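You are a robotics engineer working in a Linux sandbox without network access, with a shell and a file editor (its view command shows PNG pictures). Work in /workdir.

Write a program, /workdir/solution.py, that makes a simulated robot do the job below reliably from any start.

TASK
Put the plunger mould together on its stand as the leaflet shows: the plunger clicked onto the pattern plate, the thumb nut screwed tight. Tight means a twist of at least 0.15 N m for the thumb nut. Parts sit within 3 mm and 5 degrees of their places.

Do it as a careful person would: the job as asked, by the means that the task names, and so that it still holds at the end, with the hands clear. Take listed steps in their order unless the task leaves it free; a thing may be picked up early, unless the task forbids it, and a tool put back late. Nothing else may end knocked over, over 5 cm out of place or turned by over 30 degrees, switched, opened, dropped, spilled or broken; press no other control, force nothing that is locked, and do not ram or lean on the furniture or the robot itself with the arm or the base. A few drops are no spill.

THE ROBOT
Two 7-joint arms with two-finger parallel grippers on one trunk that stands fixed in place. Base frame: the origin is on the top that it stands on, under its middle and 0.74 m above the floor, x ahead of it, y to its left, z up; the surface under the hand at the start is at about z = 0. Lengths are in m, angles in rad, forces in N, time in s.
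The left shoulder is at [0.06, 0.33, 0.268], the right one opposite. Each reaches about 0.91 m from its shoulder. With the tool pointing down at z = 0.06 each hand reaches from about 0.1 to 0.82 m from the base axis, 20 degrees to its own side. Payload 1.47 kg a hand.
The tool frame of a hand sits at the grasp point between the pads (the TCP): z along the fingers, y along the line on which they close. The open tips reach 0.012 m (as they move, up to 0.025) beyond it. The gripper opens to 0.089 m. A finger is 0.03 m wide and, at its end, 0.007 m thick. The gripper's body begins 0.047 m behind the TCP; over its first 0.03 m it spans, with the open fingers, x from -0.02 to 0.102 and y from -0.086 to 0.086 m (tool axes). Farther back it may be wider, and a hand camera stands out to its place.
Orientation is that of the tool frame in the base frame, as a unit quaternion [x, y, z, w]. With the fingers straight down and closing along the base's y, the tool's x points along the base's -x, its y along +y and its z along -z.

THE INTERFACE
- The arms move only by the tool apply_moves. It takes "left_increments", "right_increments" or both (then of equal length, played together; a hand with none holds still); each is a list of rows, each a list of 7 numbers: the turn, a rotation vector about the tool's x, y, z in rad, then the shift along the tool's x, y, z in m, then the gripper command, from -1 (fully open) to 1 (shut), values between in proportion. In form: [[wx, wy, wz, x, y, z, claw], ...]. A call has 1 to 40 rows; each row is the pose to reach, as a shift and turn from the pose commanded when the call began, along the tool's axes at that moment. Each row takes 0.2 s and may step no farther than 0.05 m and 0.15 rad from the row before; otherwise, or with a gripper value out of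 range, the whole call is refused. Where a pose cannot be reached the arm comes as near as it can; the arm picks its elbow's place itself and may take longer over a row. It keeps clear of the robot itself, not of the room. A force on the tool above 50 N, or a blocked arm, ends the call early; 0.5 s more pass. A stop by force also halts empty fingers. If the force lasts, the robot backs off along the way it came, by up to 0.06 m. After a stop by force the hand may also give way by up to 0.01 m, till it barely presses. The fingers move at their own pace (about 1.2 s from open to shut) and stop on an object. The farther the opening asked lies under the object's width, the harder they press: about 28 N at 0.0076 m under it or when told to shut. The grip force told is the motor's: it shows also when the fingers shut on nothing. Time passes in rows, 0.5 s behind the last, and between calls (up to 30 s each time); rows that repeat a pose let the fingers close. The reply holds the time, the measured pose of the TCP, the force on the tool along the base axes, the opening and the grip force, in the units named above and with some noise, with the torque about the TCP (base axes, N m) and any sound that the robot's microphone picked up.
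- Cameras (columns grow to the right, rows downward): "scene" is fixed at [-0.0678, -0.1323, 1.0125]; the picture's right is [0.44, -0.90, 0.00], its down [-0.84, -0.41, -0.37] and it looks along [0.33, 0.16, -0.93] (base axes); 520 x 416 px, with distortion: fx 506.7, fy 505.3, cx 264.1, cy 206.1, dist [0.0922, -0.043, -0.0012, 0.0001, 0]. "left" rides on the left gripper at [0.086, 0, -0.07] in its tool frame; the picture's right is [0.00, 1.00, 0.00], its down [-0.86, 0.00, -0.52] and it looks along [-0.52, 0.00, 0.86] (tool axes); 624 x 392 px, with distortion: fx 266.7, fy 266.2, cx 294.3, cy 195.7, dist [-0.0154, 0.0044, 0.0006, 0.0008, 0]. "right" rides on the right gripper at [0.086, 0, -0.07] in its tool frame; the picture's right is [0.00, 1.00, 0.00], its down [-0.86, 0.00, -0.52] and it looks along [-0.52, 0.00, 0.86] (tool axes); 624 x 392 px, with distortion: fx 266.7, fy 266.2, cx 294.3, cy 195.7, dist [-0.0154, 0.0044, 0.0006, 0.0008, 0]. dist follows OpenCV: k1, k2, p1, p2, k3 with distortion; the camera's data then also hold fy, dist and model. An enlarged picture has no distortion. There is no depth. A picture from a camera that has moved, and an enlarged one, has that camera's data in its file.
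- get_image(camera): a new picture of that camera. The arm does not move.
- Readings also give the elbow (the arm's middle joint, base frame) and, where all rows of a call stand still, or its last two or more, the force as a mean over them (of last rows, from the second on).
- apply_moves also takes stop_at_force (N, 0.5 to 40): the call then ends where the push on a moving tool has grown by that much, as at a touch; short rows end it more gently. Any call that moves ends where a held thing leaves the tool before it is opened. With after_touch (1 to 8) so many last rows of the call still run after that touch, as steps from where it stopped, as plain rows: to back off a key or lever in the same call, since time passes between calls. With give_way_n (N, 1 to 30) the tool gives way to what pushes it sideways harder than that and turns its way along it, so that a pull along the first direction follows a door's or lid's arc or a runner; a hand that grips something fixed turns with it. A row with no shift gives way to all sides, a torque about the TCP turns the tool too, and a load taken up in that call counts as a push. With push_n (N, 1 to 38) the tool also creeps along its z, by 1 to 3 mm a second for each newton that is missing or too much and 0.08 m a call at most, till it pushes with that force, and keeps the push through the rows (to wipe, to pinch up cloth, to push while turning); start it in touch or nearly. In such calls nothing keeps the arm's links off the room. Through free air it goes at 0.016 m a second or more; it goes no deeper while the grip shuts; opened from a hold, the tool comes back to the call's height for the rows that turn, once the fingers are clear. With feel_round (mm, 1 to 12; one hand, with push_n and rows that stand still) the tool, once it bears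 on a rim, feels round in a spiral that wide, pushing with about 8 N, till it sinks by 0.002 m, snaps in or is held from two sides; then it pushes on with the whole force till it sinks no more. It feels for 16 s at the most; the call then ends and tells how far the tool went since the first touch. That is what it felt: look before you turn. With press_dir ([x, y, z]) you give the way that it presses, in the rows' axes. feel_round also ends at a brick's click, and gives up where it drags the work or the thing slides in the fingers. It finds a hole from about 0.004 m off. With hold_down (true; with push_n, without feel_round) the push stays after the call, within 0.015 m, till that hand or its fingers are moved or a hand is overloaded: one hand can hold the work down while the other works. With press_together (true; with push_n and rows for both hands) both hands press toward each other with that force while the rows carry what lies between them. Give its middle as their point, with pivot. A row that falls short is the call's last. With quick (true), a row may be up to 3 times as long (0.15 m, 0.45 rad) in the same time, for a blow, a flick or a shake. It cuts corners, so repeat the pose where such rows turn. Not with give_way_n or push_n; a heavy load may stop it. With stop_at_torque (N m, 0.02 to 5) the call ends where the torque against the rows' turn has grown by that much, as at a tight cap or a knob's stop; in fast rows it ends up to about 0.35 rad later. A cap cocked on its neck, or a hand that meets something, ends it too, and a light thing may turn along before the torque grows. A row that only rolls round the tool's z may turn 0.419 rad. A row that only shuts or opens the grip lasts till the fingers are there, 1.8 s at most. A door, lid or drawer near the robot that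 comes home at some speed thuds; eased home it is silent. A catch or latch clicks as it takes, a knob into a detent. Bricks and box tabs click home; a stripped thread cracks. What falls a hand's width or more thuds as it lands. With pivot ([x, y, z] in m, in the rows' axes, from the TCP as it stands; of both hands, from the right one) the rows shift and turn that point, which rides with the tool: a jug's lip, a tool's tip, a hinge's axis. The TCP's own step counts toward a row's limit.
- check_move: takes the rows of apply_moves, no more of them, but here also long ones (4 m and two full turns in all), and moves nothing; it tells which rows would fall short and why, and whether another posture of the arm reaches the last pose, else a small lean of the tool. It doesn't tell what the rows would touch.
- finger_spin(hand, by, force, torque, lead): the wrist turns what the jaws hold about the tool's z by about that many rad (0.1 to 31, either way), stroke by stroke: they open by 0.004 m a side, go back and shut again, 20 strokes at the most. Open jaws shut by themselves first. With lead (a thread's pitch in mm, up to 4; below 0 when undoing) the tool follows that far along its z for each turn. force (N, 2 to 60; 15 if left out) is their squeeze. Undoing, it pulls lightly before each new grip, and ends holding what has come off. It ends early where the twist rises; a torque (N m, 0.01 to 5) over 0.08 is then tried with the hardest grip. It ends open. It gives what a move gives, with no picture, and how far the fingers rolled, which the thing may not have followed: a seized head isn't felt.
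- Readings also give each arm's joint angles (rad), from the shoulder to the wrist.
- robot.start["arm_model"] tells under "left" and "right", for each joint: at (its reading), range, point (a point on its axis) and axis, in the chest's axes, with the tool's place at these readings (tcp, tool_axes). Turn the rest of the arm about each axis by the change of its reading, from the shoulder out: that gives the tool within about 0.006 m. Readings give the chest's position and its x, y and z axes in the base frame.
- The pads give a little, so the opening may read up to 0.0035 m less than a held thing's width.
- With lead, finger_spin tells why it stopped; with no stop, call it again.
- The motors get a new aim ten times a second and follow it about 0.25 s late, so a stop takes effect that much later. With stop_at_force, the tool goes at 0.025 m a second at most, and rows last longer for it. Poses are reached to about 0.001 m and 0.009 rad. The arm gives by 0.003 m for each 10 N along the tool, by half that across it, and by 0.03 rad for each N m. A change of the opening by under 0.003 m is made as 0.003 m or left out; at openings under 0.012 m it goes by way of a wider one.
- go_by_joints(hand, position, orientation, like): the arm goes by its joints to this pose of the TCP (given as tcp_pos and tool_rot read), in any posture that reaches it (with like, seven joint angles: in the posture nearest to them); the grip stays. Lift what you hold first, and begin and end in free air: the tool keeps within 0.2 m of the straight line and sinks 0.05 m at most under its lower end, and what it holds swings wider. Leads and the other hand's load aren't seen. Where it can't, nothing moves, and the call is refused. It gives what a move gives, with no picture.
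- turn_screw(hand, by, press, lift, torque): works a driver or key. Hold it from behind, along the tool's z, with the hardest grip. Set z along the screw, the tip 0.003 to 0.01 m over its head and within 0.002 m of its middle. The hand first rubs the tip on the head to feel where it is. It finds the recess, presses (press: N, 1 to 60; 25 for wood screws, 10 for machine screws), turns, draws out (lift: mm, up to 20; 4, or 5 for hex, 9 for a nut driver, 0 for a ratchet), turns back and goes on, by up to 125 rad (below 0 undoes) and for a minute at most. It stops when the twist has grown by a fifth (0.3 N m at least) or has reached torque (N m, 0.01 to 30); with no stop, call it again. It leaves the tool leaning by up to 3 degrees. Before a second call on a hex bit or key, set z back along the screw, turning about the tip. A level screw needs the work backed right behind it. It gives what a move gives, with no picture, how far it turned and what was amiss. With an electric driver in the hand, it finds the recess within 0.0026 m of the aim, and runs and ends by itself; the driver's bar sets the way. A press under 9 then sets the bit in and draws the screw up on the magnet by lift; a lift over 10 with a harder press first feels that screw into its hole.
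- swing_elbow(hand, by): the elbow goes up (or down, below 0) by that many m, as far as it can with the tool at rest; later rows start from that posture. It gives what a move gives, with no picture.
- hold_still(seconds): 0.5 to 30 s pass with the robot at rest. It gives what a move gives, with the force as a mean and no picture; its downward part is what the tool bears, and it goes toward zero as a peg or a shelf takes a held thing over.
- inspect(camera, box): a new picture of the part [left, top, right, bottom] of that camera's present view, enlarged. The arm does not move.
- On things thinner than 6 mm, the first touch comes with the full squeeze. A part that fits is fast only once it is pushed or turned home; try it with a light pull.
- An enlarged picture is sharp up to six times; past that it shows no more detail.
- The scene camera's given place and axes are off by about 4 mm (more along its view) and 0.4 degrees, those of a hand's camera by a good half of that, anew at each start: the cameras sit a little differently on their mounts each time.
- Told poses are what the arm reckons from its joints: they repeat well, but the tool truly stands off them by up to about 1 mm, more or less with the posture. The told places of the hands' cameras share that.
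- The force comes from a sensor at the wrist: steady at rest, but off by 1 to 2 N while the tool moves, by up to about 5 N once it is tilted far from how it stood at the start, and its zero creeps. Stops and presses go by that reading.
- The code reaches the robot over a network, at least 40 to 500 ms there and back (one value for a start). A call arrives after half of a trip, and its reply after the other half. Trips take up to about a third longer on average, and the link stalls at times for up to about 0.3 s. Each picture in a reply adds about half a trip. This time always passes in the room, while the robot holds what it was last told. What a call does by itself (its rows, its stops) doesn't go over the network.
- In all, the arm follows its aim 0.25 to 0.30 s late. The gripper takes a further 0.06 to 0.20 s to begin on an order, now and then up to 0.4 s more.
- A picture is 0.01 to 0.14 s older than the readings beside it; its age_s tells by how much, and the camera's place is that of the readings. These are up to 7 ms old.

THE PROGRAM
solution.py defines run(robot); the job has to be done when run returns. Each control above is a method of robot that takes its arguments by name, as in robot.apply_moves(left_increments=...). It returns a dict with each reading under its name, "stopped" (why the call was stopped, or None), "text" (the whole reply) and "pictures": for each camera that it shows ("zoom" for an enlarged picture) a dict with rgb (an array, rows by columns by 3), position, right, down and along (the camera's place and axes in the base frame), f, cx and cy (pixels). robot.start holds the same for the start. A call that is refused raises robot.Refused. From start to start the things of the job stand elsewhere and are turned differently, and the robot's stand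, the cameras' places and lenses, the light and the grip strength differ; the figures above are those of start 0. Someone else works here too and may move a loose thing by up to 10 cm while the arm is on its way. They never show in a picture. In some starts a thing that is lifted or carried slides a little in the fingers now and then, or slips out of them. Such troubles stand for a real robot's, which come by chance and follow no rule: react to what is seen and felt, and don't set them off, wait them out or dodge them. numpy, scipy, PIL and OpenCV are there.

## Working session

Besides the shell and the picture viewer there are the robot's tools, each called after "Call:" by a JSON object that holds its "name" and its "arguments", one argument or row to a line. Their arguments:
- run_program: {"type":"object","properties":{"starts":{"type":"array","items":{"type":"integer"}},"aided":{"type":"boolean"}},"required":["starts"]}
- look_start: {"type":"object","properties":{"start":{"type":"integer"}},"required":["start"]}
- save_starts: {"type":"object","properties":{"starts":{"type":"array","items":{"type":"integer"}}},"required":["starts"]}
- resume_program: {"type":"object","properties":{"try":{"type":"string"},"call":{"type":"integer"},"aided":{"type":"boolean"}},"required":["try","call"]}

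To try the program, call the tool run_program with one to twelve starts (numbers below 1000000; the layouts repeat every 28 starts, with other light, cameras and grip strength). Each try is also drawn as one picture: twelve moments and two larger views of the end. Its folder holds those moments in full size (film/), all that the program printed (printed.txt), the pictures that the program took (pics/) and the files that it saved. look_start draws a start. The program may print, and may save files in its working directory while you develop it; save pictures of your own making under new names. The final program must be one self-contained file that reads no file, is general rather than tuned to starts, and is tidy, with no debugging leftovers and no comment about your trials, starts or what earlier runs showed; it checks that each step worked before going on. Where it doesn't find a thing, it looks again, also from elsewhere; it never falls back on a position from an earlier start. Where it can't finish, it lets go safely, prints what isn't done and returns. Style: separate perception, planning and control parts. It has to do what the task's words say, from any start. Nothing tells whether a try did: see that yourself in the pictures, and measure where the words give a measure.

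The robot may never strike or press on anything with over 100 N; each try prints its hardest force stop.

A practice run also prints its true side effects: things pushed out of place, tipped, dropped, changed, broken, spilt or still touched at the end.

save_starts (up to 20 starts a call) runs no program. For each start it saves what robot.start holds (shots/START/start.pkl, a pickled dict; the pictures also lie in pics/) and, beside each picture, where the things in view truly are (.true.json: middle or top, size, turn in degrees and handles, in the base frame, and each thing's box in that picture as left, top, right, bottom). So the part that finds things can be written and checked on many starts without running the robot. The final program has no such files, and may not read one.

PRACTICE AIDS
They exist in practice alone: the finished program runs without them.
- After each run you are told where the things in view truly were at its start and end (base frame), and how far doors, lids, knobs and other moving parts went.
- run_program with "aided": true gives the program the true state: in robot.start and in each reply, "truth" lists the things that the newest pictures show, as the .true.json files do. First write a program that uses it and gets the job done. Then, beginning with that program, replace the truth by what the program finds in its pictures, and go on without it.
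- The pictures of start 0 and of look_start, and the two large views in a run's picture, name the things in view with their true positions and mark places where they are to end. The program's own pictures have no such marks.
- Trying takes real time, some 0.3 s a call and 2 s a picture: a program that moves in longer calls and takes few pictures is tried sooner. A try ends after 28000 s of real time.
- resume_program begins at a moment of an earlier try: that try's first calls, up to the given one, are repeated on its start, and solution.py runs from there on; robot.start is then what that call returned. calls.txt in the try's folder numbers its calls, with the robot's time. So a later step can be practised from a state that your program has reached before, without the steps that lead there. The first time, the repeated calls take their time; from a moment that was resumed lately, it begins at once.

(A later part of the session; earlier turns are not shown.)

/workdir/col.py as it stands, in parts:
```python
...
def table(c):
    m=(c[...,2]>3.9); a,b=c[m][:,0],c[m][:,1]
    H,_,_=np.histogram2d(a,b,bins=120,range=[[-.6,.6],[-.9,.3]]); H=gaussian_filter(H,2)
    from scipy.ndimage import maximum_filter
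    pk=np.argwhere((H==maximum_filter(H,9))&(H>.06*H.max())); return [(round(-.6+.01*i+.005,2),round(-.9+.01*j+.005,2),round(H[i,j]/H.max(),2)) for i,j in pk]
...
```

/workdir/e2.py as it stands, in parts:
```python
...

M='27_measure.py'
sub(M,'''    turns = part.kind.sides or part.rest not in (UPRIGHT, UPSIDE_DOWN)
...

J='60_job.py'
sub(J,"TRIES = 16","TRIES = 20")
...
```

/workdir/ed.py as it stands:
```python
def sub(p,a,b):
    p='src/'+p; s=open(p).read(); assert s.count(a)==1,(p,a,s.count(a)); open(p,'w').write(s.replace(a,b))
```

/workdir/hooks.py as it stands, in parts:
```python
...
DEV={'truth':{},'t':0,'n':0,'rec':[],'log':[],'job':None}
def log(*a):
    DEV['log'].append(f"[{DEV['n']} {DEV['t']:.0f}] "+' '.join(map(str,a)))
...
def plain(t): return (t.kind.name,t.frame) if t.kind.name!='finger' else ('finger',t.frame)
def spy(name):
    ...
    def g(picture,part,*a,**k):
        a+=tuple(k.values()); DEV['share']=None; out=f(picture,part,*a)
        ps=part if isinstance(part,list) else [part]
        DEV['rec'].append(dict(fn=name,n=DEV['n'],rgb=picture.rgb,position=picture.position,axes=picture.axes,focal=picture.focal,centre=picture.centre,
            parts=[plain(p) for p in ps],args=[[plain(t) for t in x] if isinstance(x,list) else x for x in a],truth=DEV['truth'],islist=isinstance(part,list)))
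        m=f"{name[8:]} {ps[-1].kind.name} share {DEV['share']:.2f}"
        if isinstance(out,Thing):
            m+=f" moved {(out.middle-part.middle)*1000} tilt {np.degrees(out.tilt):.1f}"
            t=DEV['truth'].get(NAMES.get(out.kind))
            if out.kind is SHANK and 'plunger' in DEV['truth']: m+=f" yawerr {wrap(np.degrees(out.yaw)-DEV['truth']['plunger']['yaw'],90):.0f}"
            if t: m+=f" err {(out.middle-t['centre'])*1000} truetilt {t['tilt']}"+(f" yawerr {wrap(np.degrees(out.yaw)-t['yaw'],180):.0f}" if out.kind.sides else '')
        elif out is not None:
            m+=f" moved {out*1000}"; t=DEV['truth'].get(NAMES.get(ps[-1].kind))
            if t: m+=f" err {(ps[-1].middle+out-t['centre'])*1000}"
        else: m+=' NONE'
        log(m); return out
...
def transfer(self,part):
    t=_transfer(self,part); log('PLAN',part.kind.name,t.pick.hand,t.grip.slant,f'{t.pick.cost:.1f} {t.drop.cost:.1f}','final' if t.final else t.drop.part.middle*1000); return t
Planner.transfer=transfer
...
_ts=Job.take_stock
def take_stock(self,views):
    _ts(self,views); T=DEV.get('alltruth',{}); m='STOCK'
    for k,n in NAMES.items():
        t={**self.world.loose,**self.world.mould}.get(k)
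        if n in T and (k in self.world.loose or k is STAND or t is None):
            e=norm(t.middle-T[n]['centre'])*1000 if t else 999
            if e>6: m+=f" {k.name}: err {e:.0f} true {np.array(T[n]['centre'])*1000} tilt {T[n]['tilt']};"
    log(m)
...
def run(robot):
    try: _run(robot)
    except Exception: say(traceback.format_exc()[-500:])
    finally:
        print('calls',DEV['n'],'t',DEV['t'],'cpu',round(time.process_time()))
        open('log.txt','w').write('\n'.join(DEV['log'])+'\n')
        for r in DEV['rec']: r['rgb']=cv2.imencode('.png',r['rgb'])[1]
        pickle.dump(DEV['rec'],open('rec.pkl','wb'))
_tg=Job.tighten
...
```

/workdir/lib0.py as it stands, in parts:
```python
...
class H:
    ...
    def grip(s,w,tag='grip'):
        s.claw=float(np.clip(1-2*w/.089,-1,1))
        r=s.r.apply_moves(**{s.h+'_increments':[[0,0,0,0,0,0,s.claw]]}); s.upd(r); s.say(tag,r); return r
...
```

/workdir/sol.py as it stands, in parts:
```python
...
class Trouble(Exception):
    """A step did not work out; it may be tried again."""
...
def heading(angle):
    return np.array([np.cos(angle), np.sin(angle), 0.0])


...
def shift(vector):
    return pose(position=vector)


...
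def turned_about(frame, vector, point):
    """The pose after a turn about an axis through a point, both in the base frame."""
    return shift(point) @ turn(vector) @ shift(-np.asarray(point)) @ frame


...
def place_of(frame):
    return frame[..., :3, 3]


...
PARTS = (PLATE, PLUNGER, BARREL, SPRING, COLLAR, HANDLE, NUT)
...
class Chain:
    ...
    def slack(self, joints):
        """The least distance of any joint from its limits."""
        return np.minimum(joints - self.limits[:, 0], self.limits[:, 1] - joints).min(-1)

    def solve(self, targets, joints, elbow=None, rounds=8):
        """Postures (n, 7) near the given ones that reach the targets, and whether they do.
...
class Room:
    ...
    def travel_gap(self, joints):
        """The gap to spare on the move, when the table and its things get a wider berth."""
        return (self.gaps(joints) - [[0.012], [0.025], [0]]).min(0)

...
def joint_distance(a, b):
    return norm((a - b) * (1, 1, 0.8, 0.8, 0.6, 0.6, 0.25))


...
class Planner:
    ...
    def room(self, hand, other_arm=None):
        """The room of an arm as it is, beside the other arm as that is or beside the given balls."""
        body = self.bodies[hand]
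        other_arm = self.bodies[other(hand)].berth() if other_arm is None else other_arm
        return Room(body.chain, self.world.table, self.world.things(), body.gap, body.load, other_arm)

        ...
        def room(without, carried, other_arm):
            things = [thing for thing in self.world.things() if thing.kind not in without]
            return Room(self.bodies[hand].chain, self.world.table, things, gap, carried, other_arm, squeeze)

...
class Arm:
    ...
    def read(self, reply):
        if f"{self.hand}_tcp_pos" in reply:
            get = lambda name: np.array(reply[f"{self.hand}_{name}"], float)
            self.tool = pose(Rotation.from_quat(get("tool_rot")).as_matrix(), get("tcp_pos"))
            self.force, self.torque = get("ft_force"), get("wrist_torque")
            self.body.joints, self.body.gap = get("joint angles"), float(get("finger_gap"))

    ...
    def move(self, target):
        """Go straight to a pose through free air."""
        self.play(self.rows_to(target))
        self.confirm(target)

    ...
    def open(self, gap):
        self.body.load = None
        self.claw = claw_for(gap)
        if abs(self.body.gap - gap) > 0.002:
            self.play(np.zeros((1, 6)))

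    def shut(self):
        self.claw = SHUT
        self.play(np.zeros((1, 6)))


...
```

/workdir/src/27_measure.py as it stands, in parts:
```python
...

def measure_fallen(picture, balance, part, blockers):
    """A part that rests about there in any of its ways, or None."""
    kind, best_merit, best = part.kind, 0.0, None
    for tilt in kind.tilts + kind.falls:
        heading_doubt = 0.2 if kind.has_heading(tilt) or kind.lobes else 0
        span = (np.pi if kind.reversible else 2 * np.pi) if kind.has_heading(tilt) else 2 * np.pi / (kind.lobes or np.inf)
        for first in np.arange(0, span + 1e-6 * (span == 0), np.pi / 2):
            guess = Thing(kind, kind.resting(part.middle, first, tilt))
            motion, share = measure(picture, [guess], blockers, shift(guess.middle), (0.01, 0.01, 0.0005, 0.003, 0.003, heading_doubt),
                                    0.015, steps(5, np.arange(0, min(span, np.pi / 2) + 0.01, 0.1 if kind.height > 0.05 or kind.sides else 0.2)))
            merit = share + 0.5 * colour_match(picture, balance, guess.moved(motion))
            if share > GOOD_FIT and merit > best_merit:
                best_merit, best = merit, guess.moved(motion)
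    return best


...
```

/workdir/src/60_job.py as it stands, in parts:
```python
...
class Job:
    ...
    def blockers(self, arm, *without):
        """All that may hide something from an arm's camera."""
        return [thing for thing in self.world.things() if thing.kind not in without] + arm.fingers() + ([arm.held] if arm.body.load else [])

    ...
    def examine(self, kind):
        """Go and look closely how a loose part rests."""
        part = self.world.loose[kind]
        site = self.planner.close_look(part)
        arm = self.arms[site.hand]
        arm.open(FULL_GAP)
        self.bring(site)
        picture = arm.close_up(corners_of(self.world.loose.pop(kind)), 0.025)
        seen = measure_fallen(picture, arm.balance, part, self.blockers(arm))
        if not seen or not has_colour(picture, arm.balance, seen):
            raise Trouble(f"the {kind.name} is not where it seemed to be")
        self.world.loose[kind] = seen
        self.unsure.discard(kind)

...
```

```bash
cd /workdir && export OMP_NUM_THREADS=1 OPENBLAS_NUM_THREADS=1 && python - <<'EOF'
from ed import sub
sub('27_measure.py','def measure_fallen(picture, balance, part, blockers):','def measure_fallen(picture, part, blockers, balance):')
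sub('60_job.py','measure_fallen(picture, arm.balance, part, self.blockers(arm))','measure_fallen(picture, part, self.blockers(arm), arm.balance)')
s=open('hooks.py').read()
s=s.replace('''def take_stock(self,views):
    _ts(self,views);''','''_vo=Job.views_of
def views_of(arm,shots):
    vs=_vo(arm,shots)
    for v,(d,t,b) in zip(vs,shots): v.raw=({**d,'rgb':cv2.imencode('.png',d['rgb'])[1]},t@arm.mount,arm.balance,b)
    return vs
Job.views_of=staticmethod(views_of)
def take_stock(self,views):
    w=self.world
    if w.mould: DEV.setdefault('stock',[]).append(dict(n=DEV['n'],views=[v.raw for v in views],table=(w.table.edges,w.table.easel),loose=[plain(t) for t in w.loose.values()],mould=[plain(t) for t in w.mould.values()],truth=dict(DEV.get('alltruth',{}))))
    _ts(self,views);''')
s=s.replace("        pickle.dump(DEV['rec'],open('rec.pkl','wb'))","        pickle.dump(DEV['rec'],open('rec.pkl','wb')); pickle.dump(DEV.get('stock',[]),open('stock.pkl','wb'))")
s=s.replace('''m=f"{name[8:]} {ps[-1].kind.name} share {DEV['share']:.2f}"''','''m=f"{name[8:]} {ps[-1].kind.name} share {DEV['share']:.2f}"''')
s=s.replace("log('PLAN',part.kind.name,t.pick.hand,t.grip.slant,","log('PLAN',t.pick.part.kind.name,round(np.degrees(t.pick.part.rest)),t.pick.hand,str(t.grip.slant)+'e'*t.grip.by_ends+'t'*t.grip.turning,")
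open('hooks.py','w').write(s)
open('stress.py','w').write('''
_take=Job.take
def take(self,site,grip):
    _take(self,site,grip)
    if 'drops' not in DEV:
        DEV['rg']=np.random.default_rng(int(abs(self.arms['left'].balance.sum())*1e6)); DEV['drops']=[PARTS[i] for i in DEV['rg'].permutation(7)[:4]]
    k=site.part.kind; rg=DEV['rg']
    if k in DEV['drops']:
        DEV['drops'].remove(k); arm=self.arms[site.hand]; room=self.planner.room(site.hand)
        for _ in range(30):
            t=shift([*rg.normal(0,.015,2),rg.uniform(0,.06)])@turned_about(arm.tool,heading(rg.uniform(0,6.3))*rg.uniform(.25,.6),place_of(arm.tool))
            q,ok=arm.body.chain.solve(t[None],arm.body.joints[None])
            if ok[0] and room.travel_gap(q)[0]>0.01 and arm.body.chain.slack(q)[0]>.1 and joint_distance(q[0],arm.body.joints)<1: arm.move(t); break
        log('FORCED DROP',k.name); arm.open(arm.grip.opening); arm.shut()
        raise Trouble('forced')
Job.take=take
''')
EOF
python build.py hooks.py stress.py && python -c "import solution"
```

```text
(no output)
```

Call:
{"name": "run_program", "arguments": {
  "starts": [98,99,100,101,103,104,106,107,108,109,110,111],
  "aided": true
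}}

```text
start 98: the program ran to its end; ended at 1667 s after 878 calls; force stops 0; side effects: none; picture: runs/040_start98/film.png
truly, at the start (base frame, m): mould stand middle [0.197, -0.134, 0.026], turned -24.0 degrees; pattern plate middle [0.383, -0.02, 0.01], turned 132.0 degrees; mould barrel middle [0.203, 0.139, 0.037], turned 17.0 degrees; coil spring middle [0.405, -0.307, 0.023], turned 28.0 degrees; spring collar middle [0.301, -0.227, 0.005], turned -36.0 degrees; cross handle middle [0.197, -0.361, 0.007], turned 83.0 degrees; plunger middle [0.408, -0.186, 0.014], turned -123.0 degrees; thumb nut middle [0.2, -0.449, 0.01], turned -157.0 degrees; leaflet middle [0.615, -0.133, 0.133], turned -90.0 degrees; peg block middle [0.33, -0.31, 0.014], turned -90.0 degrees; sealed corn starch tub middle [0.65, -0.65, 0.064], turned -90.0 degrees
truly, at the end (base frame, m): mould stand middle [0.197, -0.134, 0.026], turned -24.0 degrees; mould barrel middle [0.197, -0.135, 0.051], turned -42.0 degrees; coil spring middle [0.196, -0.135, 0.111], turned -127.0 degrees; spring collar middle [0.197, -0.135, 0.138], turned -72.0 degrees; cross handle middle [0.197, -0.134, 0.151], turned -34.0 degrees; plunger middle [0.197, -0.135, 0.115], turned -36.0 degrees; thumb nut middle [0.197, -0.135, 0.167], turned 12.0 degrees; leaflet middle [0.615, -0.133, 0.133], turned -90.0 degrees; peg block middle [0.33, -0.31, 0.014], turned -90.0 degrees; sealed corn starch tub middle [0.65, -0.65, 0.064], turned -90.0 degrees
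A step went wrong: forced.
A step went wrong: the barrel is not where it was.
A step went wrong: the barrel is not where it was.
A step went wrong: the right arm was stopped: stopped in row 1 (right hand): the held thing left the tool; the commanded pose is now the measured one.
A step went wrong: forced.
A step went wrong: forced.
A step went wrong: the left arm falls short of a pose.
A step went wrong: forced.
FINAL yaw -2.0 nut z 0.158 last T ['26.', '25.', '27.', '32.', '43.']
The mould is put together and the thumb nut is tight.
calls 878 t 1667.0 cpu 167

start 99: the program ran to its end; ended at 2066 s after 1074 calls; force stops 0; side effects: pm knob on the floor; picture: runs/040_start99/film.png
truly, at the start (base frame, m): mould stand middle [0.191, -0.07, 0.026], turned -97.0 degrees; pattern plate middle [0.204, 0.286, 0.01], turned 139.0 degrees; mould barrel middle [0.31, 0.194, 0.037], turned -59.0 degrees; coil spring middle [0.427, 0.061, 0.023], turned 159.0 degrees; spring collar middle [0.162, 0.036, 0.005], turned -114.0 degrees; cross handle middle [0.348, -0.015, 0.007], turned 91.0 degrees; plunger middle [0.21, 0.17, 0.014], turned -112.0 degrees; thumb nut middle [0.375, -0.253, 0.01], turned -15.0 degrees; leaflet middle [0.615, 0.031, 0.133], turned -80.0 degrees; peg block middle [0.33, -0.11, 0.014], turned -90.0 degrees
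truly, at the end (base frame, m): mould stand middle [0.191, -0.07, 0.026], turned -97.0 degrees; mould barrel middle [0.19, -0.071, 0.051], turned -75.0 degrees; spring collar middle [0.19, -0.071, 0.138], turned -61.0 degrees; cross handle middle [0.19, -0.071, 0.151], turned -5.0 degrees; plunger middle [0.19, -0.071, 0.115], turned 168.0 degrees; leaflet middle [0.615, 0.031, 0.133], turned -80.0 degrees; peg block middle [0.33, -0.11, 0.014], turned -90.0 degrees
A step went wrong: forced.
A step went wrong: forced.
A step went wrong: the spring slipped out of the fingers.
A step went wrong: the spring is not where it seemed to be.
A step went wrong: the spring is not where it seemed to be.
A step went wrong: the spring slipped out of the fingers.
A step went wrong: the spring is not where it was.
A step went wrong: the spring is not where it seemed to be.
A step went wrong: forced.
A step went wrong: forced.
A step went wrong: the thumb nut is not in sight.
A step went wrong: the thumb nut is not in sight.
A step went wrong: the thumb nut is not in sight.
A step went wrong: the thumb nut is not in sight.
A step went wrong: the thumb nut does not get snug.
A step went wrong: the thumb nut is no longer on the plunger.
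A step went wrong: the thumb nut is not in sight.
A step went wrong: the thumb nut is not in sight.
A step went wrong: the thumb nut is not in sight.
A step went wrong: the thumb nut is not in sight.
Not done: the thumb nut is not on the mould; the thumb nut is not tight.
calls 1074 t 2065.8 cpu 253

start 100: the program ran to its end; ended at 1097 s after 658 calls; force stops 0; side effects: none; picture: runs/040_start100/film.png
truly, at the start (base frame, m): mould stand middle [0.45, 0.263, 0.026], turned 103.0 degrees; pattern plate middle [0.329, 0.462, 0.01], turned 103.0 degrees; mould barrel middle [0.366, 0.346, 0.037], turned 35.0 degrees; coil spring middle [0.045, 0.154, 0.023], turned 117.0 degrees; spring collar middle [0.316, 0.3, 0.005], turned -155.0 degrees; cross handle middle [-0.025, 0.128, 0.007], turned -13.0 degrees; plunger middle [0.498, 0.419, 0.014], turned 3.0 degrees; thumb nut middle [0.118, 0.053, 0.01], turned 47.0 degrees; leaflet middle [0.556, 0.061, 0.133], turned -142.0 degrees; peg block middle [0.226, 0.113, 0.014], turned -135.0 degrees
truly, at the end (base frame, m): mould stand middle [0.45, 0.263, 0.026], turned 103.0 degrees; mould barrel middle [0.45, 0.262, 0.051], turned 74.0 degrees; coil spring middle [0.449, 0.262, 0.111], turned 26.0 degrees; spring collar middle [0.45, 0.262, 0.138], turned 174.0 degrees; cross handle middle [0.449, 0.263, 0.151], turned 27.0 degrees; plunger middle [0.449, 0.263, 0.115], turned -63.0 degrees; thumb nut middle [0.449, 0.263, 0.167], turned 162.0 degrees; leaflet middle [0.556, 0.061, 0.133], turned -142.0 degrees; peg block middle [0.226, 0.113, 0.014], turned -135.0 degrees
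A step went wrong: forced.
A step went wrong: forced.
A step went wrong: the left arm finds no way to the barrel.
A step went wrong: forced.
A step went wrong: forced.
FINAL yaw 0.0 nut z 0.158 last T ['20.', '20.', '20.', '21.', '39.']
The mould is put together and the thumb nut is tight.
calls 658 t 1097.4 cpu 152

start 101: the program ran to its end; ended at 1091 s after 730 calls; force stops 0; side effects: none; picture: runs/040_start101/film.png
truly, at the start (base frame, m): mould stand middle [0.148, 0.102, 0.026], turned 108.0 degrees; pattern plate middle [0.336, 0.153, 0.01], turned -119.0 degrees; mould barrel middle [0.329, -0.13, 0.037], turned -133.0 degrees; coil spring middle [0.331, -0.233, 0.023], turned 116.0 degrees; spring collar middle [0.176, -0.184, 0.005], turned -103.0 degrees; cross handle middle [0.377, -0.439, 0.007], turned 159.0 degrees; plunger middle [0.094, -0.103, 0.014], turned 36.0 degrees; thumb nut middle [0.224, -0.151, 0.01], turned -168.0 degrees; peg block middle [0.33, -0.31, 0.014], turned -90.0 degrees; leaflet middle [0.612, -0.227, 0.133], turned -105.0 degrees; sealed corn starch tub middle [0.65, -0.65, 0.064], turned -90.0 degrees
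truly, at the end (base frame, m): mould stand middle [0.148, 0.102, 0.026], turned 108.0 degrees; mould barrel middle [0.148, 0.101, 0.051], turned 127.0 degrees; coil spring middle [0.148, 0.102, 0.111], turned 3.0 degrees; spring collar middle [0.148, 0.101, 0.138], turned -167.0 degrees; cross handle middle [0.149, 0.101, 0.151], turned 175.0 degrees; plunger middle [0.149, 0.101, 0.115], turned -96.0 degrees; thumb nut middle [0.149, 0.101, 0.167], turned 134.0 degrees; peg block middle [0.33, -0.31, 0.014], turned -90.0 degrees; leaflet middle [0.612, -0.227, 0.133], turned -105.0 degrees
A step went wrong: the fingers met something at the plunger.
A step went wrong: forced.
A step went wrong: the plunger slipped out of the fingers.
A step went wrong: forced.
A step went wrong: forced.
A step went wrong: forced.
FINAL yaw -1.0 nut z 0.158 last T ['25.', '27.', '24.', '32.', '42.']
The mould is put together and the thumb nut is tight.
calls 730 t 1091.2 cpu 126

start 103: the program ran to its end; ended at 1431 s after 753 calls; force stops 0; side effects: none; picture: runs/040_start103/film.png
truly, at the start (base frame, m): mould stand middle [0.221, 0.26, 0.026], turned 14.0 degrees; pattern plate middle [0.281, 0.389, 0.01], turned -143.0 degrees; mould barrel middle [0.43, 0.2, 0.037], turned -6.0 degrees; spring collar middle [0.333, 0.221, 0.005], turned 80.0 degrees; cross handle middle [0.352, 0.288, 0.007], turned -26.0 degrees; plunger middle [0.433, 0.449, 0.014], turned 24.0 degrees; thumb nut middle [0.183, 0.022, 0.01], turned -5.0 degrees; leaflet middle [0.545, 0.013, 0.133], turned -130.0 degrees; peg block middle [0.226, 0.113, 0.014], turned -135.0 degrees
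truly, at the end (base frame, m): mould stand middle [0.221, 0.261, 0.026], turned 14.0 degrees; mould barrel middle [0.222, 0.262, 0.051], turned 144.0 degrees; coil spring middle [0.071, 0.231, 0.023], turned -157.0 degrees; spring collar middle [0.333, 0.221, 0.005], turned 80.0 degrees; cross handle middle [0.352, 0.288, 0.007], turned -26.0 degrees; plunger middle [0.222, 0.262, 0.115], turned 47.0 degrees; thumb nut middle [0.183, 0.022, 0.01], turned -5.0 degrees; leaflet middle [0.545, 0.013, 0.133], turned -130.0 degrees; peg block middle [0.226, 0.113, 0.014], turned -135.0 degrees
A step went wrong: forced.
A step went wrong: the fingers missed the pattern plate.
A step went wrong: forced.
A step went wrong: no hand can take the spring.
A step went wrong: no hand can take the spring.
A step went wrong: no hand can take the spring.
A step went wrong: no hand can take the spring.
A step went wrong: no hand can take the spring.
A step went wrong: no hand can take the spring.
A step went wrong: no hand can take the spring.
A step went wrong: no hand can take the spring.
[505 913] REFUSED go_by_joints the robot refused a call: it found no way there; nothing moved
A step went wrong: no hand can take the spring.
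A step went wrong: no hand can take the spring.
A step went wrong: no hand can take the spring.
[613 1137] REFUSED go_by_joints the robot refused a call: it found no way there; nothing moved
A step went wrong: no hand can take the spring.
A step went wrong: no hand can take the spring.
A step went wrong: no hand can take the spring.
A step went wrong: no hand can take the spring.
A step went wrong: no hand can take the spring.
A step went wrong: no hand can take the spring.
Not done: the spring is not on the mould; the collar is not on the mould; the handle is not on the mould; the thumb nut is not on the mould; the thumb nut is not tight.
calls 753 t 1431.2 cpu 369

start 104: the program ran to its end; ended at 1425 s after 765 calls; force stops 0; side effects: none; picture: runs/040_start104/film.png
truly, at the start (base frame, m): mould stand middle [0.126, -0.013, 0.026], turned 90.0 degrees; pattern plate middle [0.379, -0.149, 0.01], turned -52.0 degrees; mould barrel middle [0.212, 0.299, 0.037], turned 111.0 degrees; coil spring middle [0.124, 0.081, 0.023], turned 132.0 degrees; spring collar middle [0.082, -0.113, 0.005], turned -172.0 degrees; cross handle middle [0.308, -0.005, 0.007], turned 30.0 degrees; plunger middle [0.322, 0.232, 0.014], turned -46.0 degrees; thumb nut middle [0.22, -0.024, 0.01], turned -96.0 degrees; leaflet middle [0.542, -0.145, 0.133], turned -91.0 degrees; peg block middle [0.28, -0.16, 0.014], turned -90.0 degrees
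truly, at the end (base frame, m): mould stand middle [0.126, -0.013, 0.026], turned 90.0 degrees; mould barrel middle [0.125, -0.015, 0.051], turned 124.0 degrees; coil spring middle [0.046, 0.24, 0.008], turned -121.0 degrees; spring collar middle [0.082, -0.113, 0.005], turned -172.0 degrees; cross handle middle [0.309, -0.006, 0.007], turned 28.0 degrees; plunger middle [0.125, -0.014, 0.115], turned -131.0 degrees; thumb nut middle [0.22, -0.024, 0.01], turned -96.0 degrees; leaflet middle [0.542, -0.145, 0.133], turned -91.0 degrees; peg block middle [0.28, -0.16, 0.014], turned -90.0 degrees
A step went wrong: forced.
A step went wrong: the fingers missed the pattern plate.
A step went wrong: forced.
A step went wrong: the plunger is not where it was.
A step went wrong: forced.
A step went wrong: no hand can take the spring.
[355 647] REFUSED go_by_joints the robot refused a call: it found no way there; nothing moved
A step went wrong: no hand can take the spring.
A step went wrong: no hand can take the spring.
A step went wrong: no hand can take the spring.
A step went wrong: no hand can take the spring.
A step went wrong: no hand can take the spring.
A step went wrong: no hand can take the spring.
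A step went wrong: no hand can take the spring.
A step went wrong: no hand can take the spring.
A step went wrong: no hand can take the spring.
A step went wrong: no hand can take the spring.
A step went wrong: no hand can take the spring.
A step went wrong: no hand can take the spring.
A step went wrong: no hand can take the spring.
A step went wrong: no hand can take the spring.
Not done: the spring is not on the mould; the collar is not on the mould; the handle is not on the mould; the thumb nut is not on the mould; the thumb nut is not tight.
calls 765 t 1424.8 cpu 291

start 106: the program ran to its end; ended at 1205 s after 683 calls; force stops 0; side effects: none; picture: runs/040_start106/film.png
truly, at the start (base frame, m): mould stand middle [0.138, -0.182, 0.026], turned 150.0 degrees; pattern plate middle [0.377, -0.023, 0.01], turned -56.0 degrees; mould barrel middle [0.27, 0.113, 0.037], turned -4.0 degrees; coil spring middle [0.328, -0.509, 0.023], turned 18.0 degrees; spring collar middle [0.377, -0.23, 0.005], turned -116.0 degrees; cross handle middle [0.17, -0.353, 0.007], turned 103.0 degrees; plunger middle [0.254, -0.168, 0.014], turned 68.0 degrees; thumb nut middle [0.31, -0.076, 0.01], turned -64.0 degrees; peg block middle [0.33, -0.31, 0.014], turned -90.0 degrees; leaflet middle [0.615, -0.268, 0.133], turned -101.0 degrees; sealed corn starch tub middle [0.65, -0.65, 0.064], turned -90.0 degrees
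truly, at the end (base frame, m): mould stand middle [0.137, -0.182, 0.026], turned 150.0 degrees; mould barrel middle [0.137, -0.183, 0.051], turned 68.0 degrees; coil spring middle [0.136, -0.183, 0.111], turned -162.0 degrees; spring collar middle [0.136, -0.183, 0.138], turned -136.0 degrees; cross handle middle [0.136, -0.184, 0.151], turned -164.0 degrees; plunger middle [0.137, -0.183, 0.115], turned -165.0 degrees; thumb nut middle [0.137, -0.183, 0.167], turned -55.0 degrees; leaflet middle [0.615, -0.268, 0.133], turned -101.0 degrees; peg block middle [0.33, -0.31, 0.014], turned -90.0 degrees; sealed corn starch tub middle [0.65, -0.65, 0.064], turned -90.0 degrees
A step went wrong: forced.
A step went wrong: forced.
A step went wrong: forced.
A step went wrong: forced.
FINAL yaw -1.0 nut z 0.158 last T ['22.', '22.', '22.', '33.', '44.']
The mould is put together and the thumb nut is tight.
calls 683 t 1204.7 cpu 112

start 107: the program ran to its end; ended at 1434 s after 868 calls; force stops 0; side effects: none; picture: runs/040_start107/film.png
truly, at the start (base frame, m): mould stand middle [0.246, 0.165, 0.026], turned 95.0 degrees; pattern plate middle [0.396, 0.145, 0.01], turned -51.0 degrees; mould barrel middle [0.134, 0.039, 0.037], turned 9.0 degrees; coil spring middle [0.153, -0.158, 0.023], turned -170.0 degrees; spring collar middle [0.208, -0.124, 0.005], turned -98.0 degrees; cross handle middle [0.405, -0.164, 0.007], turned 174.0 degrees; plunger middle [0.082, 0.195, 0.014], turned 67.0 degrees; thumb nut middle [0.269, 0.038, 0.01], turned -60.0 degrees; leaflet middle [0.584, 0.105, 0.133], turned -97.0 degrees; peg block middle [0.28, -0.06, 0.014], turned -90.0 degrees
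truly, at the end (base frame, m): mould stand middle [0.246, 0.166, 0.026], turned 95.0 degrees; mould barrel middle [0.246, 0.166, 0.051], turned -20.0 degrees; spring collar middle [0.245, 0.165, 0.138], turned -143.0 degrees; cross handle middle [0.245, 0.165, 0.151], turned 48.0 degrees; plunger middle [0.245, 0.165, 0.115], turned -43.0 degrees; thumb nut middle [0.245, 0.165, 0.167], turned 31.0 degrees; leaflet middle [0.584, 0.105, 0.133], turned -97.0 degrees; peg block middle [0.28, -0.06, 0.014], turned -90.0 degrees
A step went wrong: forced.
A step went wrong: the plunger slipped out of the fingers.
A step went wrong: the fingers met something at the plunger.
A step went wrong: the plunger slipped out of the fingers.
A step went wrong: forced.
A step went wrong: forced.
A step went wrong: forced.
A step went wrong: the handle slipped out of the fingers.
FINAL yaw -1.0 nut z 0.158 last T ['27.', '25.', '24.', '25.', '44.']
The mould is put together and the thumb nut is tight.
calls 868 t 1434.3 cpu 153

start 108: the program ran to its end; ended at 1230 s after 563 calls; force stops 0; side effects: none; picture: runs/040_start108/film.png
truly, at the start (base frame, m): mould stand middle [0.387, 0.167, 0.026], turned 171.0 degrees; pattern plate middle [0.095, -0.098, 0.01], turned -109.0 degrees; mould barrel middle [0.319, 0.317, 0.037], turned 62.0 degrees; coil spring middle [0.415, -0.035, 0.023], turned -109.0 degrees; spring collar middle [0.447, -0.09, 0.005], turned -168.0 degrees; cross handle middle [0.336, -0.265, 0.007], turned 79.0 degrees; plunger middle [0.157, 0.245, 0.014], turned 105.0 degrees; thumb nut middle [0.273, -0.027, 0.01], turned -180.0 degrees; leaflet middle [0.598, 0.009, 0.133], turned -85.0 degrees; peg block middle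 [0.33, -0.11, 0.014], turned -90.0 degrees
truly, at the end (base frame, m): mould stand middle [0.387, 0.167, 0.026], turned 171.0 degrees; pattern plate middle [0.388, 0.168, 0.058], turned -154.0 degrees; mould barrel middle [0.319, 0.317, 0.037], turned 62.0 degrees; coil spring middle [0.415, -0.035, 0.023], turned -109.0 degrees; spring collar middle [0.447, -0.09, 0.005], turned -168.0 degrees; cross handle middle [0.336, -0.265, 0.007], turned 79.0 degrees; plunger middle [0.147, 0.29, 0.014], turned 108.0 degrees; thumb nut middle [0.273, -0.027, 0.01], turned -180.0 degrees; leaflet middle [0.598, 0.009, 0.133], turned -85.0 degrees; peg block middle [0.33, -0.11, 0.014], turned -90.0 degrees
A step went wrong: forced.
A step went wrong: no hand can take the plunger.
A step went wrong: no hand can take the plunger.
A step went wrong: no hand can take the plunger.
A step went wrong: no hand can take the plunger.
A step went wrong: no hand can take the plunger.
A step went wrong: no hand can take the plunger.
A step went wrong: no hand can take the plunger.
A step went wrong: no hand can take the plunger.
A step went wrong: no hand can take the plunger.
A step went wrong: no hand can take the plunger.
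A step went wrong: no hand can take the plunger.
A step went wrong: no hand can take the plunger.
A step went wrong: no hand can take the plunger.
A step went wrong: no hand can take the plunger.
A step went wrong: no hand can take the plunger.
A step went wrong: no hand can take the plunger.
A step went wrong: no hand can take the plunger.
A step went wrong: no hand can take the plunger.
A step went wrong: no hand can take the plunger.
Not done: the plunger is not on the mould; the barrel is not on the mould; the spring is not on the mould; the collar is not on the mould; the handle is not on the mould; the thumb nut is not on the mould; the thumb nut is not tight.
calls 563 t 1229.4 cpu 229

start 109: the program ran to its end; ended at 1953 s after 916 calls; force stops 0; side effects: none; picture: runs/040_start109/film.png
truly, at the start (base frame, m): mould stand middle [0.137, 0.152, 0.026], turned 101.0 degrees; pattern plate middle [0.058, 0.067, 0.01], turned 30.0 degrees; mould barrel middle [0.109, -0.058, 0.037], turned 46.0 degrees; coil spring middle [0.301, -0.091, 0.023], turned 28.0 degrees; spring collar middle [0.401, -0.272, 0.005], turned -83.0 degrees; cross handle middle [0.23, -0.261, 0.007], turned -10.0 degrees; plunger middle [0.281, -0.188, 0.014], turned -77.0 degrees; thumb nut middle [0.194, -0.038, 0.01], turned -131.0 degrees; leaflet middle [0.453, 0.046, 0.133], turned -44.0 degrees; peg block middle [0.344, -0.069, 0.014], turned -30.0 degrees
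truly, at the end (base frame, m): mould stand middle [0.137, 0.152, 0.026], turned 101.0 degrees; mould barrel middle [0.137, 0.152, 0.051], turned -106.0 degrees; coil spring middle [0.138, 0.152, 0.111], turned 102.0 degrees; spring collar middle [0.137, 0.152, 0.138], turned -114.0 degrees; cross handle middle [0.137, 0.152, 0.151], turned 36.0 degrees; plunger middle [0.137, 0.152, 0.115], turned 125.0 degrees; thumb nut middle [0.165, -0.026, 0.01], turned 2.0 degrees; leaflet middle [0.453, 0.046, 0.133], turned -44.0 degrees; peg block middle [0.344, -0.069, 0.014], turned -30.0 degrees
A step went wrong: forced.
A step went wrong: the barrel is not where it was.
A step went wrong: forced.
A step went wrong: forced.
A step went wrong: forced.
A step went wrong: the thumb nut is not in sight.
A step went wrong: the thumb nut is not in sight.
A step went wrong: the thumb nut is not in sight.
A step went wrong: the thumb nut is not in sight.
A step went wrong: the thumb nut is not in sight.
A step went wrong: the thumb nut is not in sight.
A step went wrong: the thumb nut is not in sight.
A step went wrong: the thumb nut is not in sight.
A step went wrong: the thumb nut is not in sight.
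A step went wrong: the thumb nut is not in sight.
A step went wrong: the thumb nut is not in sight.
A step went wrong: the thumb nut is not in sight.
A step went wrong: the thumb nut is not in sight.
A step went wrong: the thumb nut is not in sight.
A step went wrong: the thumb nut is not in sight.
Not done: the thumb nut is not on the mould; the thumb nut is not tight.
calls 916 t 1952.5 cpu 314

start 110: the program ran to its end; ended at 1097 s after 613 calls; force stops 0; side effects: none; picture: runs/040_start110/film.png
truly, at the start (base frame, m): mould stand middle [0.192, -0.12, 0.026], turned 149.0 degrees; pattern plate middle [0.327, -0.055, 0.01], turned 172.0 degrees; mould barrel middle [0.312, -0.166, 0.037], turned -10.0 degrees; coil spring middle [0.103, -0.105, 0.023], turned 120.0 degrees; spring collar middle [0.209, -0.346, 0.005], turned 65.0 degrees; cross handle middle [0.341, -0.348, 0.007], turned 136.0 degrees; plunger middle [0.23, 0.095, 0.014], turned -51.0 degrees; thumb nut middle [0.378, -0.248, 0.01], turned -142.0 degrees; leaflet middle [0.568, -0.145, 0.133], turned -106.0 degrees; sealed corn starch tub middle [0.6, -0.6, 0.064], turned -90.0 degrees; peg block middle [0.28, -0.26, 0.014], turned -90.0 degrees
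truly, at the end (base frame, m): mould stand middle [0.192, -0.12, 0.026], turned 149.0 degrees; mould barrel middle [0.193, -0.122, 0.051], turned -100.0 degrees; coil spring middle [-0.077, -0.056, 0.008], turned 69.0 degrees; cross handle middle [0.341, -0.348, 0.007], turned 136.0 degrees; plunger middle [0.192, -0.121, 0.115], turned 27.0 degrees; thumb nut middle [0.378, -0.248, 0.01], turned -142.0 degrees; leaflet middle [0.568, -0.145, 0.133], turned -106.0 degrees
A step went wrong: the pattern plate slipped out of the fingers.
A step went wrong: forced.
A step went wrong: forced.
A step went wrong: the left arm falls short of a pose.
A step went wrong: the left arm falls short of a pose.
A step went wrong: the left arm falls short of a pose.
A step went wrong: the left arm falls short of a pose.
A step went wrong: the left arm falls short of a pose.
A step went wrong: the left arm falls short of a pose.
A step went wrong: forced.
A step went wrong: no hand can take the spring.
A step went wrong: no hand can take the spring.
A step went wrong: the spring is not where it seemed to be.
A step went wrong: no hand can take the spring.
A step went wrong: no hand can take the spring.
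A step went wrong: no hand can take the spring.
A step went wrong: no hand can take the spring.
A step went wrong: no hand can take the spring.
A step went wrong: no hand can take the spring.
A step went wrong: no hand can take the spring.
Not done: the spring is not on the mould; the collar is not on the mould; the handle is not on the mould; the thumb nut is not on the mould; the thumb nut is not tight.
calls 613 t 1096.5 cpu 279

start 111: the program ran to its end; ended at 1397 s after 865 calls; force stops 0; side effects: none; picture: runs/040_start111/film.png
truly, at the start (base frame, m): mould stand middle [0.339, 0.371, 0.026], turned -163.0 degrees; pattern plate middle [0.513, 0.369, 0.01], turned -46.0 degrees; mould barrel middle [0.393, 0.243, 0.037], turned 60.0 degrees; coil spring middle [0.271, -0.035, 0.023], turned -157.0 degrees; cross handle middle [0.21, 0.246, 0.007], turned 41.0 degrees; plunger middle [0.453, 0.168, 0.014], turned 134.0 degrees; thumb nut middle [0.221, 0.181, 0.01], turned -65.0 degrees; leaflet middle [0.568, 0.006, 0.133], turned -140.0 degrees; peg block middle [0.226, 0.043, 0.014], turned -135.0 degrees
truly, at the end (base frame, m): mould stand middle [0.339, 0.371, 0.026], turned -163.0 degrees; mould barrel middle [0.338, 0.372, 0.051], turned 7.0 degrees; coil spring middle [0.338, 0.373, 0.111], turned 9.0 degrees; spring collar middle [0.338, 0.372, 0.138], turned -33.0 degrees; cross handle middle [0.338, 0.371, 0.151], turned -71.0 degrees; plunger middle [0.338, 0.372, 0.115], turned -161.0 degrees; thumb nut middle [0.338, 0.372, 0.167], turned 179.0 degrees; leaflet middle [0.568, 0.006, 0.133], turned -140.0 degrees; peg block middle [0.226, 0.043, 0.014], turned -135.0 degrees
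A step went wrong: forced.
A step went wrong: forced.
A step went wrong: the plunger slipped out of the fingers.
A step went wrong: the plunger slipped out of the fingers.
A step went wrong: forced.
A step went wrong: the fingers missed the collar.
A step went wrong: forced.
A step went wrong: the handle slipped out of the fingers.
FINAL yaw 0.0 nut z 0.158 last T ['20.', '18.', '19.', '20.', '41.']
The mould is put together and the thumb nut is tight.
calls 865 t 1396.7 cpu 155
```

```bash
cd /workdir && for s in 98 99 100 101 103 104 106 107 108 109 110 111; do echo "== $s"; grep -h "FORCED\|slipped\|fallen\|STOCK.*err" runs/040_start$s/log.txt | sed 's/FORCED DROP/FD/; s/TROUBLE the //; s/out of the fingers//; s/moved \[[^]]*\]//; s/  */ /g' | cut -c1-120 | uniq -f2 | head -14; done
```

```text
== 98
[18 28] STOCK peg block: err 8 true [ 330. -310. 14.] tilt 0;
[104 205] FD barrel
[130 251] STOCK barrel: err 20 true [196. 257. 37.] tilt 150; peg block: err 8 true [ 330. -310. 14.] tilt 0;
[136 264] fallen barrel share 0.32 tilt 90.0 err [-10.6 18.2 -8.6] truetilt 150
[167 323] STOCK barrel: err 13 true [196. 257. 37.] tilt 150; peg block: err 9 true [ 330. -310. 14.] tilt 0;
[172 333] fallen barrel share 0.50 tilt 90.0 err [-8. 13.3 -5.7] truetilt 150
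[202 394] STOCK barrel: err 20 true [196. 257. 37.] tilt 150; peg block: err 8 true [ 330. -310. 14.] tilt 0;
[209 411] fallen barrel share 0.38 tilt 0.1 err [-9.8 13.8 -0.2] truetilt 150
[243 473] STOCK peg block: err 8 true [ 330. -310. 14.] tilt 0;
[249 486] fallen barrel share 1.00 tilt 180.0 err [-0.6 1.2 0.5] truetilt 180
[332 664] FD spring
[360 717] STOCK peg block: err 8 true [ 330. -310. 14.] tilt 0;
[364 725] fallen spring share 0.65 tilt 90.0 err [ 2.8 1.1 -1.1] truetilt 90
[424 857] FD collar
== 99
[19 28] STOCK peg block: err 8 true [ 330. -110. 14.] tilt 0;
[32 67] FD pattern plate
[58 113] STOCK peg block: err 8 true [ 330. -110. 14.] tilt 0;
[62 122] fallen pattern plate share 0.66 tilt 0.1 err [-0.3 0. -0.7] truetilt 0
[179 347] FD spring
[197 379] STOCK peg block: err 8 true [ 330. -110. 14.] tilt 0;
[202 387] fallen spring share 0.68 tilt 90.0 err [ 4.3 -0.1 -0. ] truetilt 90
[212 410] spring slipped 
[235 449] STOCK peg block: err 8 true [ 330. -110. 14.] tilt 0;
[238 455] fallen spring share 0.32 NONE
[262 500] STOCK peg block: err 8 true [ 330. -110. 14.] tilt 0;
[267 510] fallen spring share 0.35 NONE
[289 552] STOCK peg block: err 8 true [ 330. -110. 14.] tilt 0;
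[292 558] fallen spring share 0.45 tilt 89.9 err [ 3.7 1. -1.6] truetilt 90
== 100
[18 22] STOCK peg block: err 9 true [226. 113. 14.] tilt 0;
[51 83] FD plunger
[77 125] STOCK peg block: err 9 true [226. 113. 14.] tilt 0;
[81 132] fallen plunger share 0.36 tilt 101.9 err [ 0.7 1. -0.5] truetilt 102
[140 233] FD barrel
[165 268] STOCK peg block: err 8 true [226. 113. 14.] tilt 0;
[168 274] fallen barrel share 0.22 tilt 90.0 err [ 1.4 -0.8 -0.7] truetilt 90
[200 379] STOCK peg block: err 9 true [226. 113. 14.] tilt 0;
[283 538] FD collar
[311 580] STOCK peg block: err 8 true [226. 113. 14.] tilt 0;
[316 590] fallen collar share 0.44 tilt 0.1 err [-0.2 0.2 -0.2] truetilt 0
[383 701] FD thumb nut
[409 740] STOCK peg block: err 9 true [226. 113. 14.] tilt 0;
[412 746] fallen thumb nut share 0.63 tilt 0.1 err [ 0.1 -0.4 -0.6] truetilt 0
== 101
[18 21] STOCK peg block: err 8 true [ 330. -310. 14.] tilt 0;
[92 145] FD plunger
[123 184] STOCK peg block: err 8 true [ 330. -310. 14.] tilt 0;
[127 192] fallen plunger share 0.74 tilt 101.8 err [ 0.6 -0.1 -0.1] truetilt 102
[157 245] plunger slipped 
[181 276] STOCK peg block: err 8 true [ 330. -310. 14.] tilt 0;
[184 281] fallen plunger share 0.61 tilt 102.0 err [-2.1 1.1 -0.6] truetilt 102
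[247 386] FD barrel
[273 424] STOCK peg block: err 8 true [ 330. -310. 14.] tilt 0;
[277 430] fallen barrel share 0.60 tilt 0.0 err [-0.2 0.4 -0.1] truetilt 0
[312 493] FD spring
[336 526] STOCK peg block: err 8 true [ 330. -310. 14.] tilt 0;
[339 532] fallen spring share 0.67 tilt 90.1 err [ 3.7 0.2 -2.3] truetilt 90
[422 674] FD handle
== 103
[18 22] STOCK peg block: err 8 true [226. 113. 14.] tilt 0;
[31 56] FD pattern plate
[58 95] STOCK peg block: err 9 true [226. 113. 14.] tilt 0;
[62 105] fallen pattern plate share 1.00 tilt 179.9 err [ 1.7 0.5 -5.2] truetilt 0
[101 184] STOCK peg block: err 8 true [226. 113. 14.] tilt 0;
[105 193] fallen pattern plate share 0.96 tilt 0.1 err [ 0.7 0.2 -0.1] truetilt 0
[196 348] FD barrel
[224 389] STOCK peg block: err 8 true [226. 113. 14.] tilt 0;
[228 396] fallen barrel share 0.36 tilt 90.0 err [ 0.1 1.1 -0.7] truetilt 90
[327 573] STOCK peg block: err 8 true [226. 113. 14.] tilt 0;
[334 588] fallen spring share 0.57 tilt 0.2 err [ 0.4 -1.4 -0.7] truetilt 0
[355 632] STOCK peg block: err 8 true [226. 113. 14.] tilt 0;
[361 645] fallen spring share 0.57 tilt 0.2 err [ 0.4 -1.9 -0.8] truetilt 0
[386 690] STOCK peg block: err 8 true [226. 113. 14.] tilt 0;
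== 104
[18 24] STOCK peg block: err 8 true [ 280. -160. 14.] tilt 0;
[32 60] FD pattern plate
[61 105] STOCK peg block: err 8 true [ 280. -160. 14.] tilt 0;
[65 112] fallen pattern plate share 0.56 tilt 0.0 err [-0.2 -1.3 0. ] truetilt 0
[100 174] STOCK peg block: err 8 true [ 280. -160. 14.] tilt 0;
[104 182] fallen pattern plate share 0.66 tilt 0.1 err [-0.6 -0.7 0.2] truetilt 0
[141 248] FD plunger
[169 292] STOCK peg block: err 8 true [ 280. -160. 14.] tilt 0;
[172 298] fallen plunger share 0.17 tilt 101.9 err [-0.7 -0.7 -1. ] truetilt 102
[230 401] STOCK peg block: err 8 true [ 280. -160. 14.] tilt 0;
[234 409] fallen plunger share 0.46 tilt 101.9 err [ 0.1 -0.9 -0.7] truetilt 102
[319 564] FD spring
[345 602] STOCK peg block: err 8 true [ 280. -160. 14.] tilt 0;
[353 619] fallen spring share 0.73 tilt 90.0 err [-0.1 -0.5 -1.4] truetilt 90
== 106
[19 28] STOCK peg block: err 8 true [ 330. -310. 14.] tilt 0;
[31 64] FD pattern plate
[57 108] STOCK peg block: err 8 true [ 330. -310. 14.] tilt 0;
[61 116] fallen pattern plate share 0.72 tilt 0.0 err [0.4 0.6 0. ] truetilt 0
[167 316] FD spring
[194 359] STOCK peg block: err 8 true [ 330. -310. 14.] tilt 0;
[198 366] fallen spring share 0.54 tilt 89.9 err [ 3. 4.3 -1.4] truetilt 90
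[280 529] FD handle
[308 579] STOCK peg block: err 8 true [ 330. -310. 14.] tilt 0;
[312 587] fallen handle share 0.58 tilt 0.1 err [ 0.1 -0.3 -0.7] truetilt 0 yawerr 0
[375 704] FD thumb nut
[404 755] STOCK peg block: err 8 true [ 330. -310. 14.] tilt 0;
[408 762] fallen thumb nut share 0.65 tilt 0.0 err [-0.6 0.4 -0.1] truetilt 0
== 107
[18 23] STOCK peg block: err 8 true [280. -60. 14.] tilt 0;
[30 57] FD pattern plate
[56 99] STOCK peg block: err 8 true [280. -60. 14.] tilt 0;
[60 107] fallen pattern plate share 0.90 tilt 0.1 err [-0.3 -0.4 -0.7] truetilt 0
[140 248] plunger slipped 
[166 289] STOCK peg block: err 8 true [280. -60. 14.] tilt 0;
[170 298] fallen plunger share 0.44 tilt 102.0 err [-1. -0.1 -1.3] truetilt 102
[208 361] STOCK peg block: err 8 true [280. -60. 14.] tilt 0;
[247 433] plunger slipped 
[272 470] STOCK peg block: err 8 true [280. -60. 14.] tilt 0;
[275 478] fallen plunger share 0.29 tilt 101.9 err [-1.7 0.7 -1.5] truetilt 102
[369 646] FD spring
[397 690] STOCK peg block: err 8 true [280. -60. 14.] tilt 0;
[403 704] fallen spring share 0.43 tilt 0.1 err [ 0.3 0.5 -0.3] truetilt 180
== 108
[18 27] STOCK peg block: err 8 true [ 330. -110. 14.] tilt 0;
[57 116] FD plunger
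[82 160] STOCK peg block: err 8 true [ 330. -110. 14.] tilt 0;
[86 169] fallen plunger share 0.34 tilt 101.7 err [-1.3 -0.2 -0.8] truetilt 102
[107 214] STOCK peg block: err 8 true [ 330. -110. 14.] tilt 0;
[113 228] fallen plunger share 0.36 tilt 101.8 err [-1. 0.3 -0.9] truetilt 102
[135 277] STOCK peg block: err 8 true [ 330. -110. 14.] tilt 0;
[140 288] fallen plunger share 0.38 tilt 101.8 err [-0.8 0.3 -0.9] truetilt 102
[165 341] STOCK peg block: err 8 true [ 330. -110. 14.] tilt 0;
[170 351] fallen plunger share 0.38 tilt 101.7 err [-1. 0.2 -0.9] truetilt 102
[192 399] STOCK peg block: err 8 true [ 330. -110. 14.] tilt 0;
[198 411] fallen plunger share 0.36 tilt 101.7 err [-1.2 -0.1 -0.7] truetilt 102
[212 447] STOCK collar: err 13 true [447. -90. 5.] tilt 0; peg block: err 8 true [ 330. -110. 14.] tilt 0;
[219 463] fallen plunger share 0.42 tilt 101.8 err [-0.6 -0.1 -0.5] truetilt 102
== 109
[18 29] STOCK peg block: err 8 true [344. -69. 14.] tilt 0;
[111 221] FD barrel
[135 264] STOCK peg block: err 8 true [344. -69. 14.] tilt 0;
[140 275] fallen barrel share 0.29 tilt 89.8 err [ 0.6 -0.1 -0.4] truetilt 90
[213 420] STOCK peg block: err 8 true [344. -69. 14.] tilt 0;
[216 427] fallen barrel share 0.59 tilt 0.0 err [ 0. -0.4 0.1] truetilt 0
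[295 605] FD collar
[322 656] STOCK peg block: err 8 true [344. -69. 14.] tilt 0;
[327 667] fallen collar share 0.50 tilt 0.0 err [-0.1 -0.8 2. ] truetilt 180
[366 766] FD handle
[393 813] STOCK peg block: err 8 true [344. -69. 14.] tilt 0;
[397 821] fallen handle share 0.47 tilt 0.1 err [-0.7 -0.9 0.6] truetilt 0 yawerr 0
[436 900] FD thumb nut
[463 950] STOCK thumb nut: err 999 true [165. -26. 10.] tilt 180; peg block: err 8 true [344. -69. 14.] tilt 0;
== 110
[29 53] pattern plate slipped 
[53 89] STOCK peg block: err 8 true [ 280. -260. 14.] tilt 0;
[57 98] fallen pattern plate share 0.93 tilt 0.0 err [-0.4 -1. -0.9] truetilt 0
[67 120] FD pattern plate
[94 156] STOCK peg block: err 8 true [ 280. -260. 14.] tilt 0;
[98 164] fallen pattern plate share 0.59 tilt 0.0 err [-0.8 0.2 -0.5] truetilt 0
[134 224] FD plunger
[161 261] STOCK peg block: err 8 true [ 280. -260. 14.] tilt 0;
[165 270] fallen plunger share 0.39 tilt 101.7 err [-0.4 -0.1 -1.4] truetilt 102
[236 371] STOCK peg block: err 8 true [ 280. -260. 14.] tilt 0;
[240 379] fallen plunger share 0.94 tilt 0.0 err [ 0.5 -0.9 -0.4] truetilt 0
[304 484] FD spring
[335 526] STOCK peg block: err 8 true [ 280. -260. 14.] tilt 0;
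[340 536] fallen spring share 0.65 tilt 90.0 err [-1. -0.4 -0.7] truetilt 90
== 111
[18 23] STOCK peg block: err 9 true [226. 43. 14.] tilt 0;
[29 49] FD pattern plate
[55 91] STOCK peg block: err 8 true [226. 43. 14.] tilt 0;
[59 98] fallen pattern plate share 1.00 tilt 180.0 err [-0.3 -0.8 0.5] truetilt 180
[85 147] fallen pattern plate share 0.73 tilt 90.2 err [1.3 0.6 0.5] truetilt 92
[110 194] fallen pattern plate share 0.70 tilt 0.1 err [-0.4 -0.2 0.5] truetilt 0
[146 254] FD plunger
[177 297] STOCK peg block: err 8 true [226. 43. 14.] tilt 0;
[180 304] fallen plunger share 0.63 tilt 101.9 err [-0.5 -0.8 -0.9] truetilt 102
[193 332] plunger slipped 
[218 372] STOCK peg block: err 8 true [226. 43. 14.] tilt 0;
[223 382] fallen plunger share 0.73 tilt 101.9 err [ 2.8 -0.9 -0.3] truetilt 102
[259 447] plunger slipped 
[287 487] STOCK peg block: err 8 true [226. 43. 14.] tilt 0;
```

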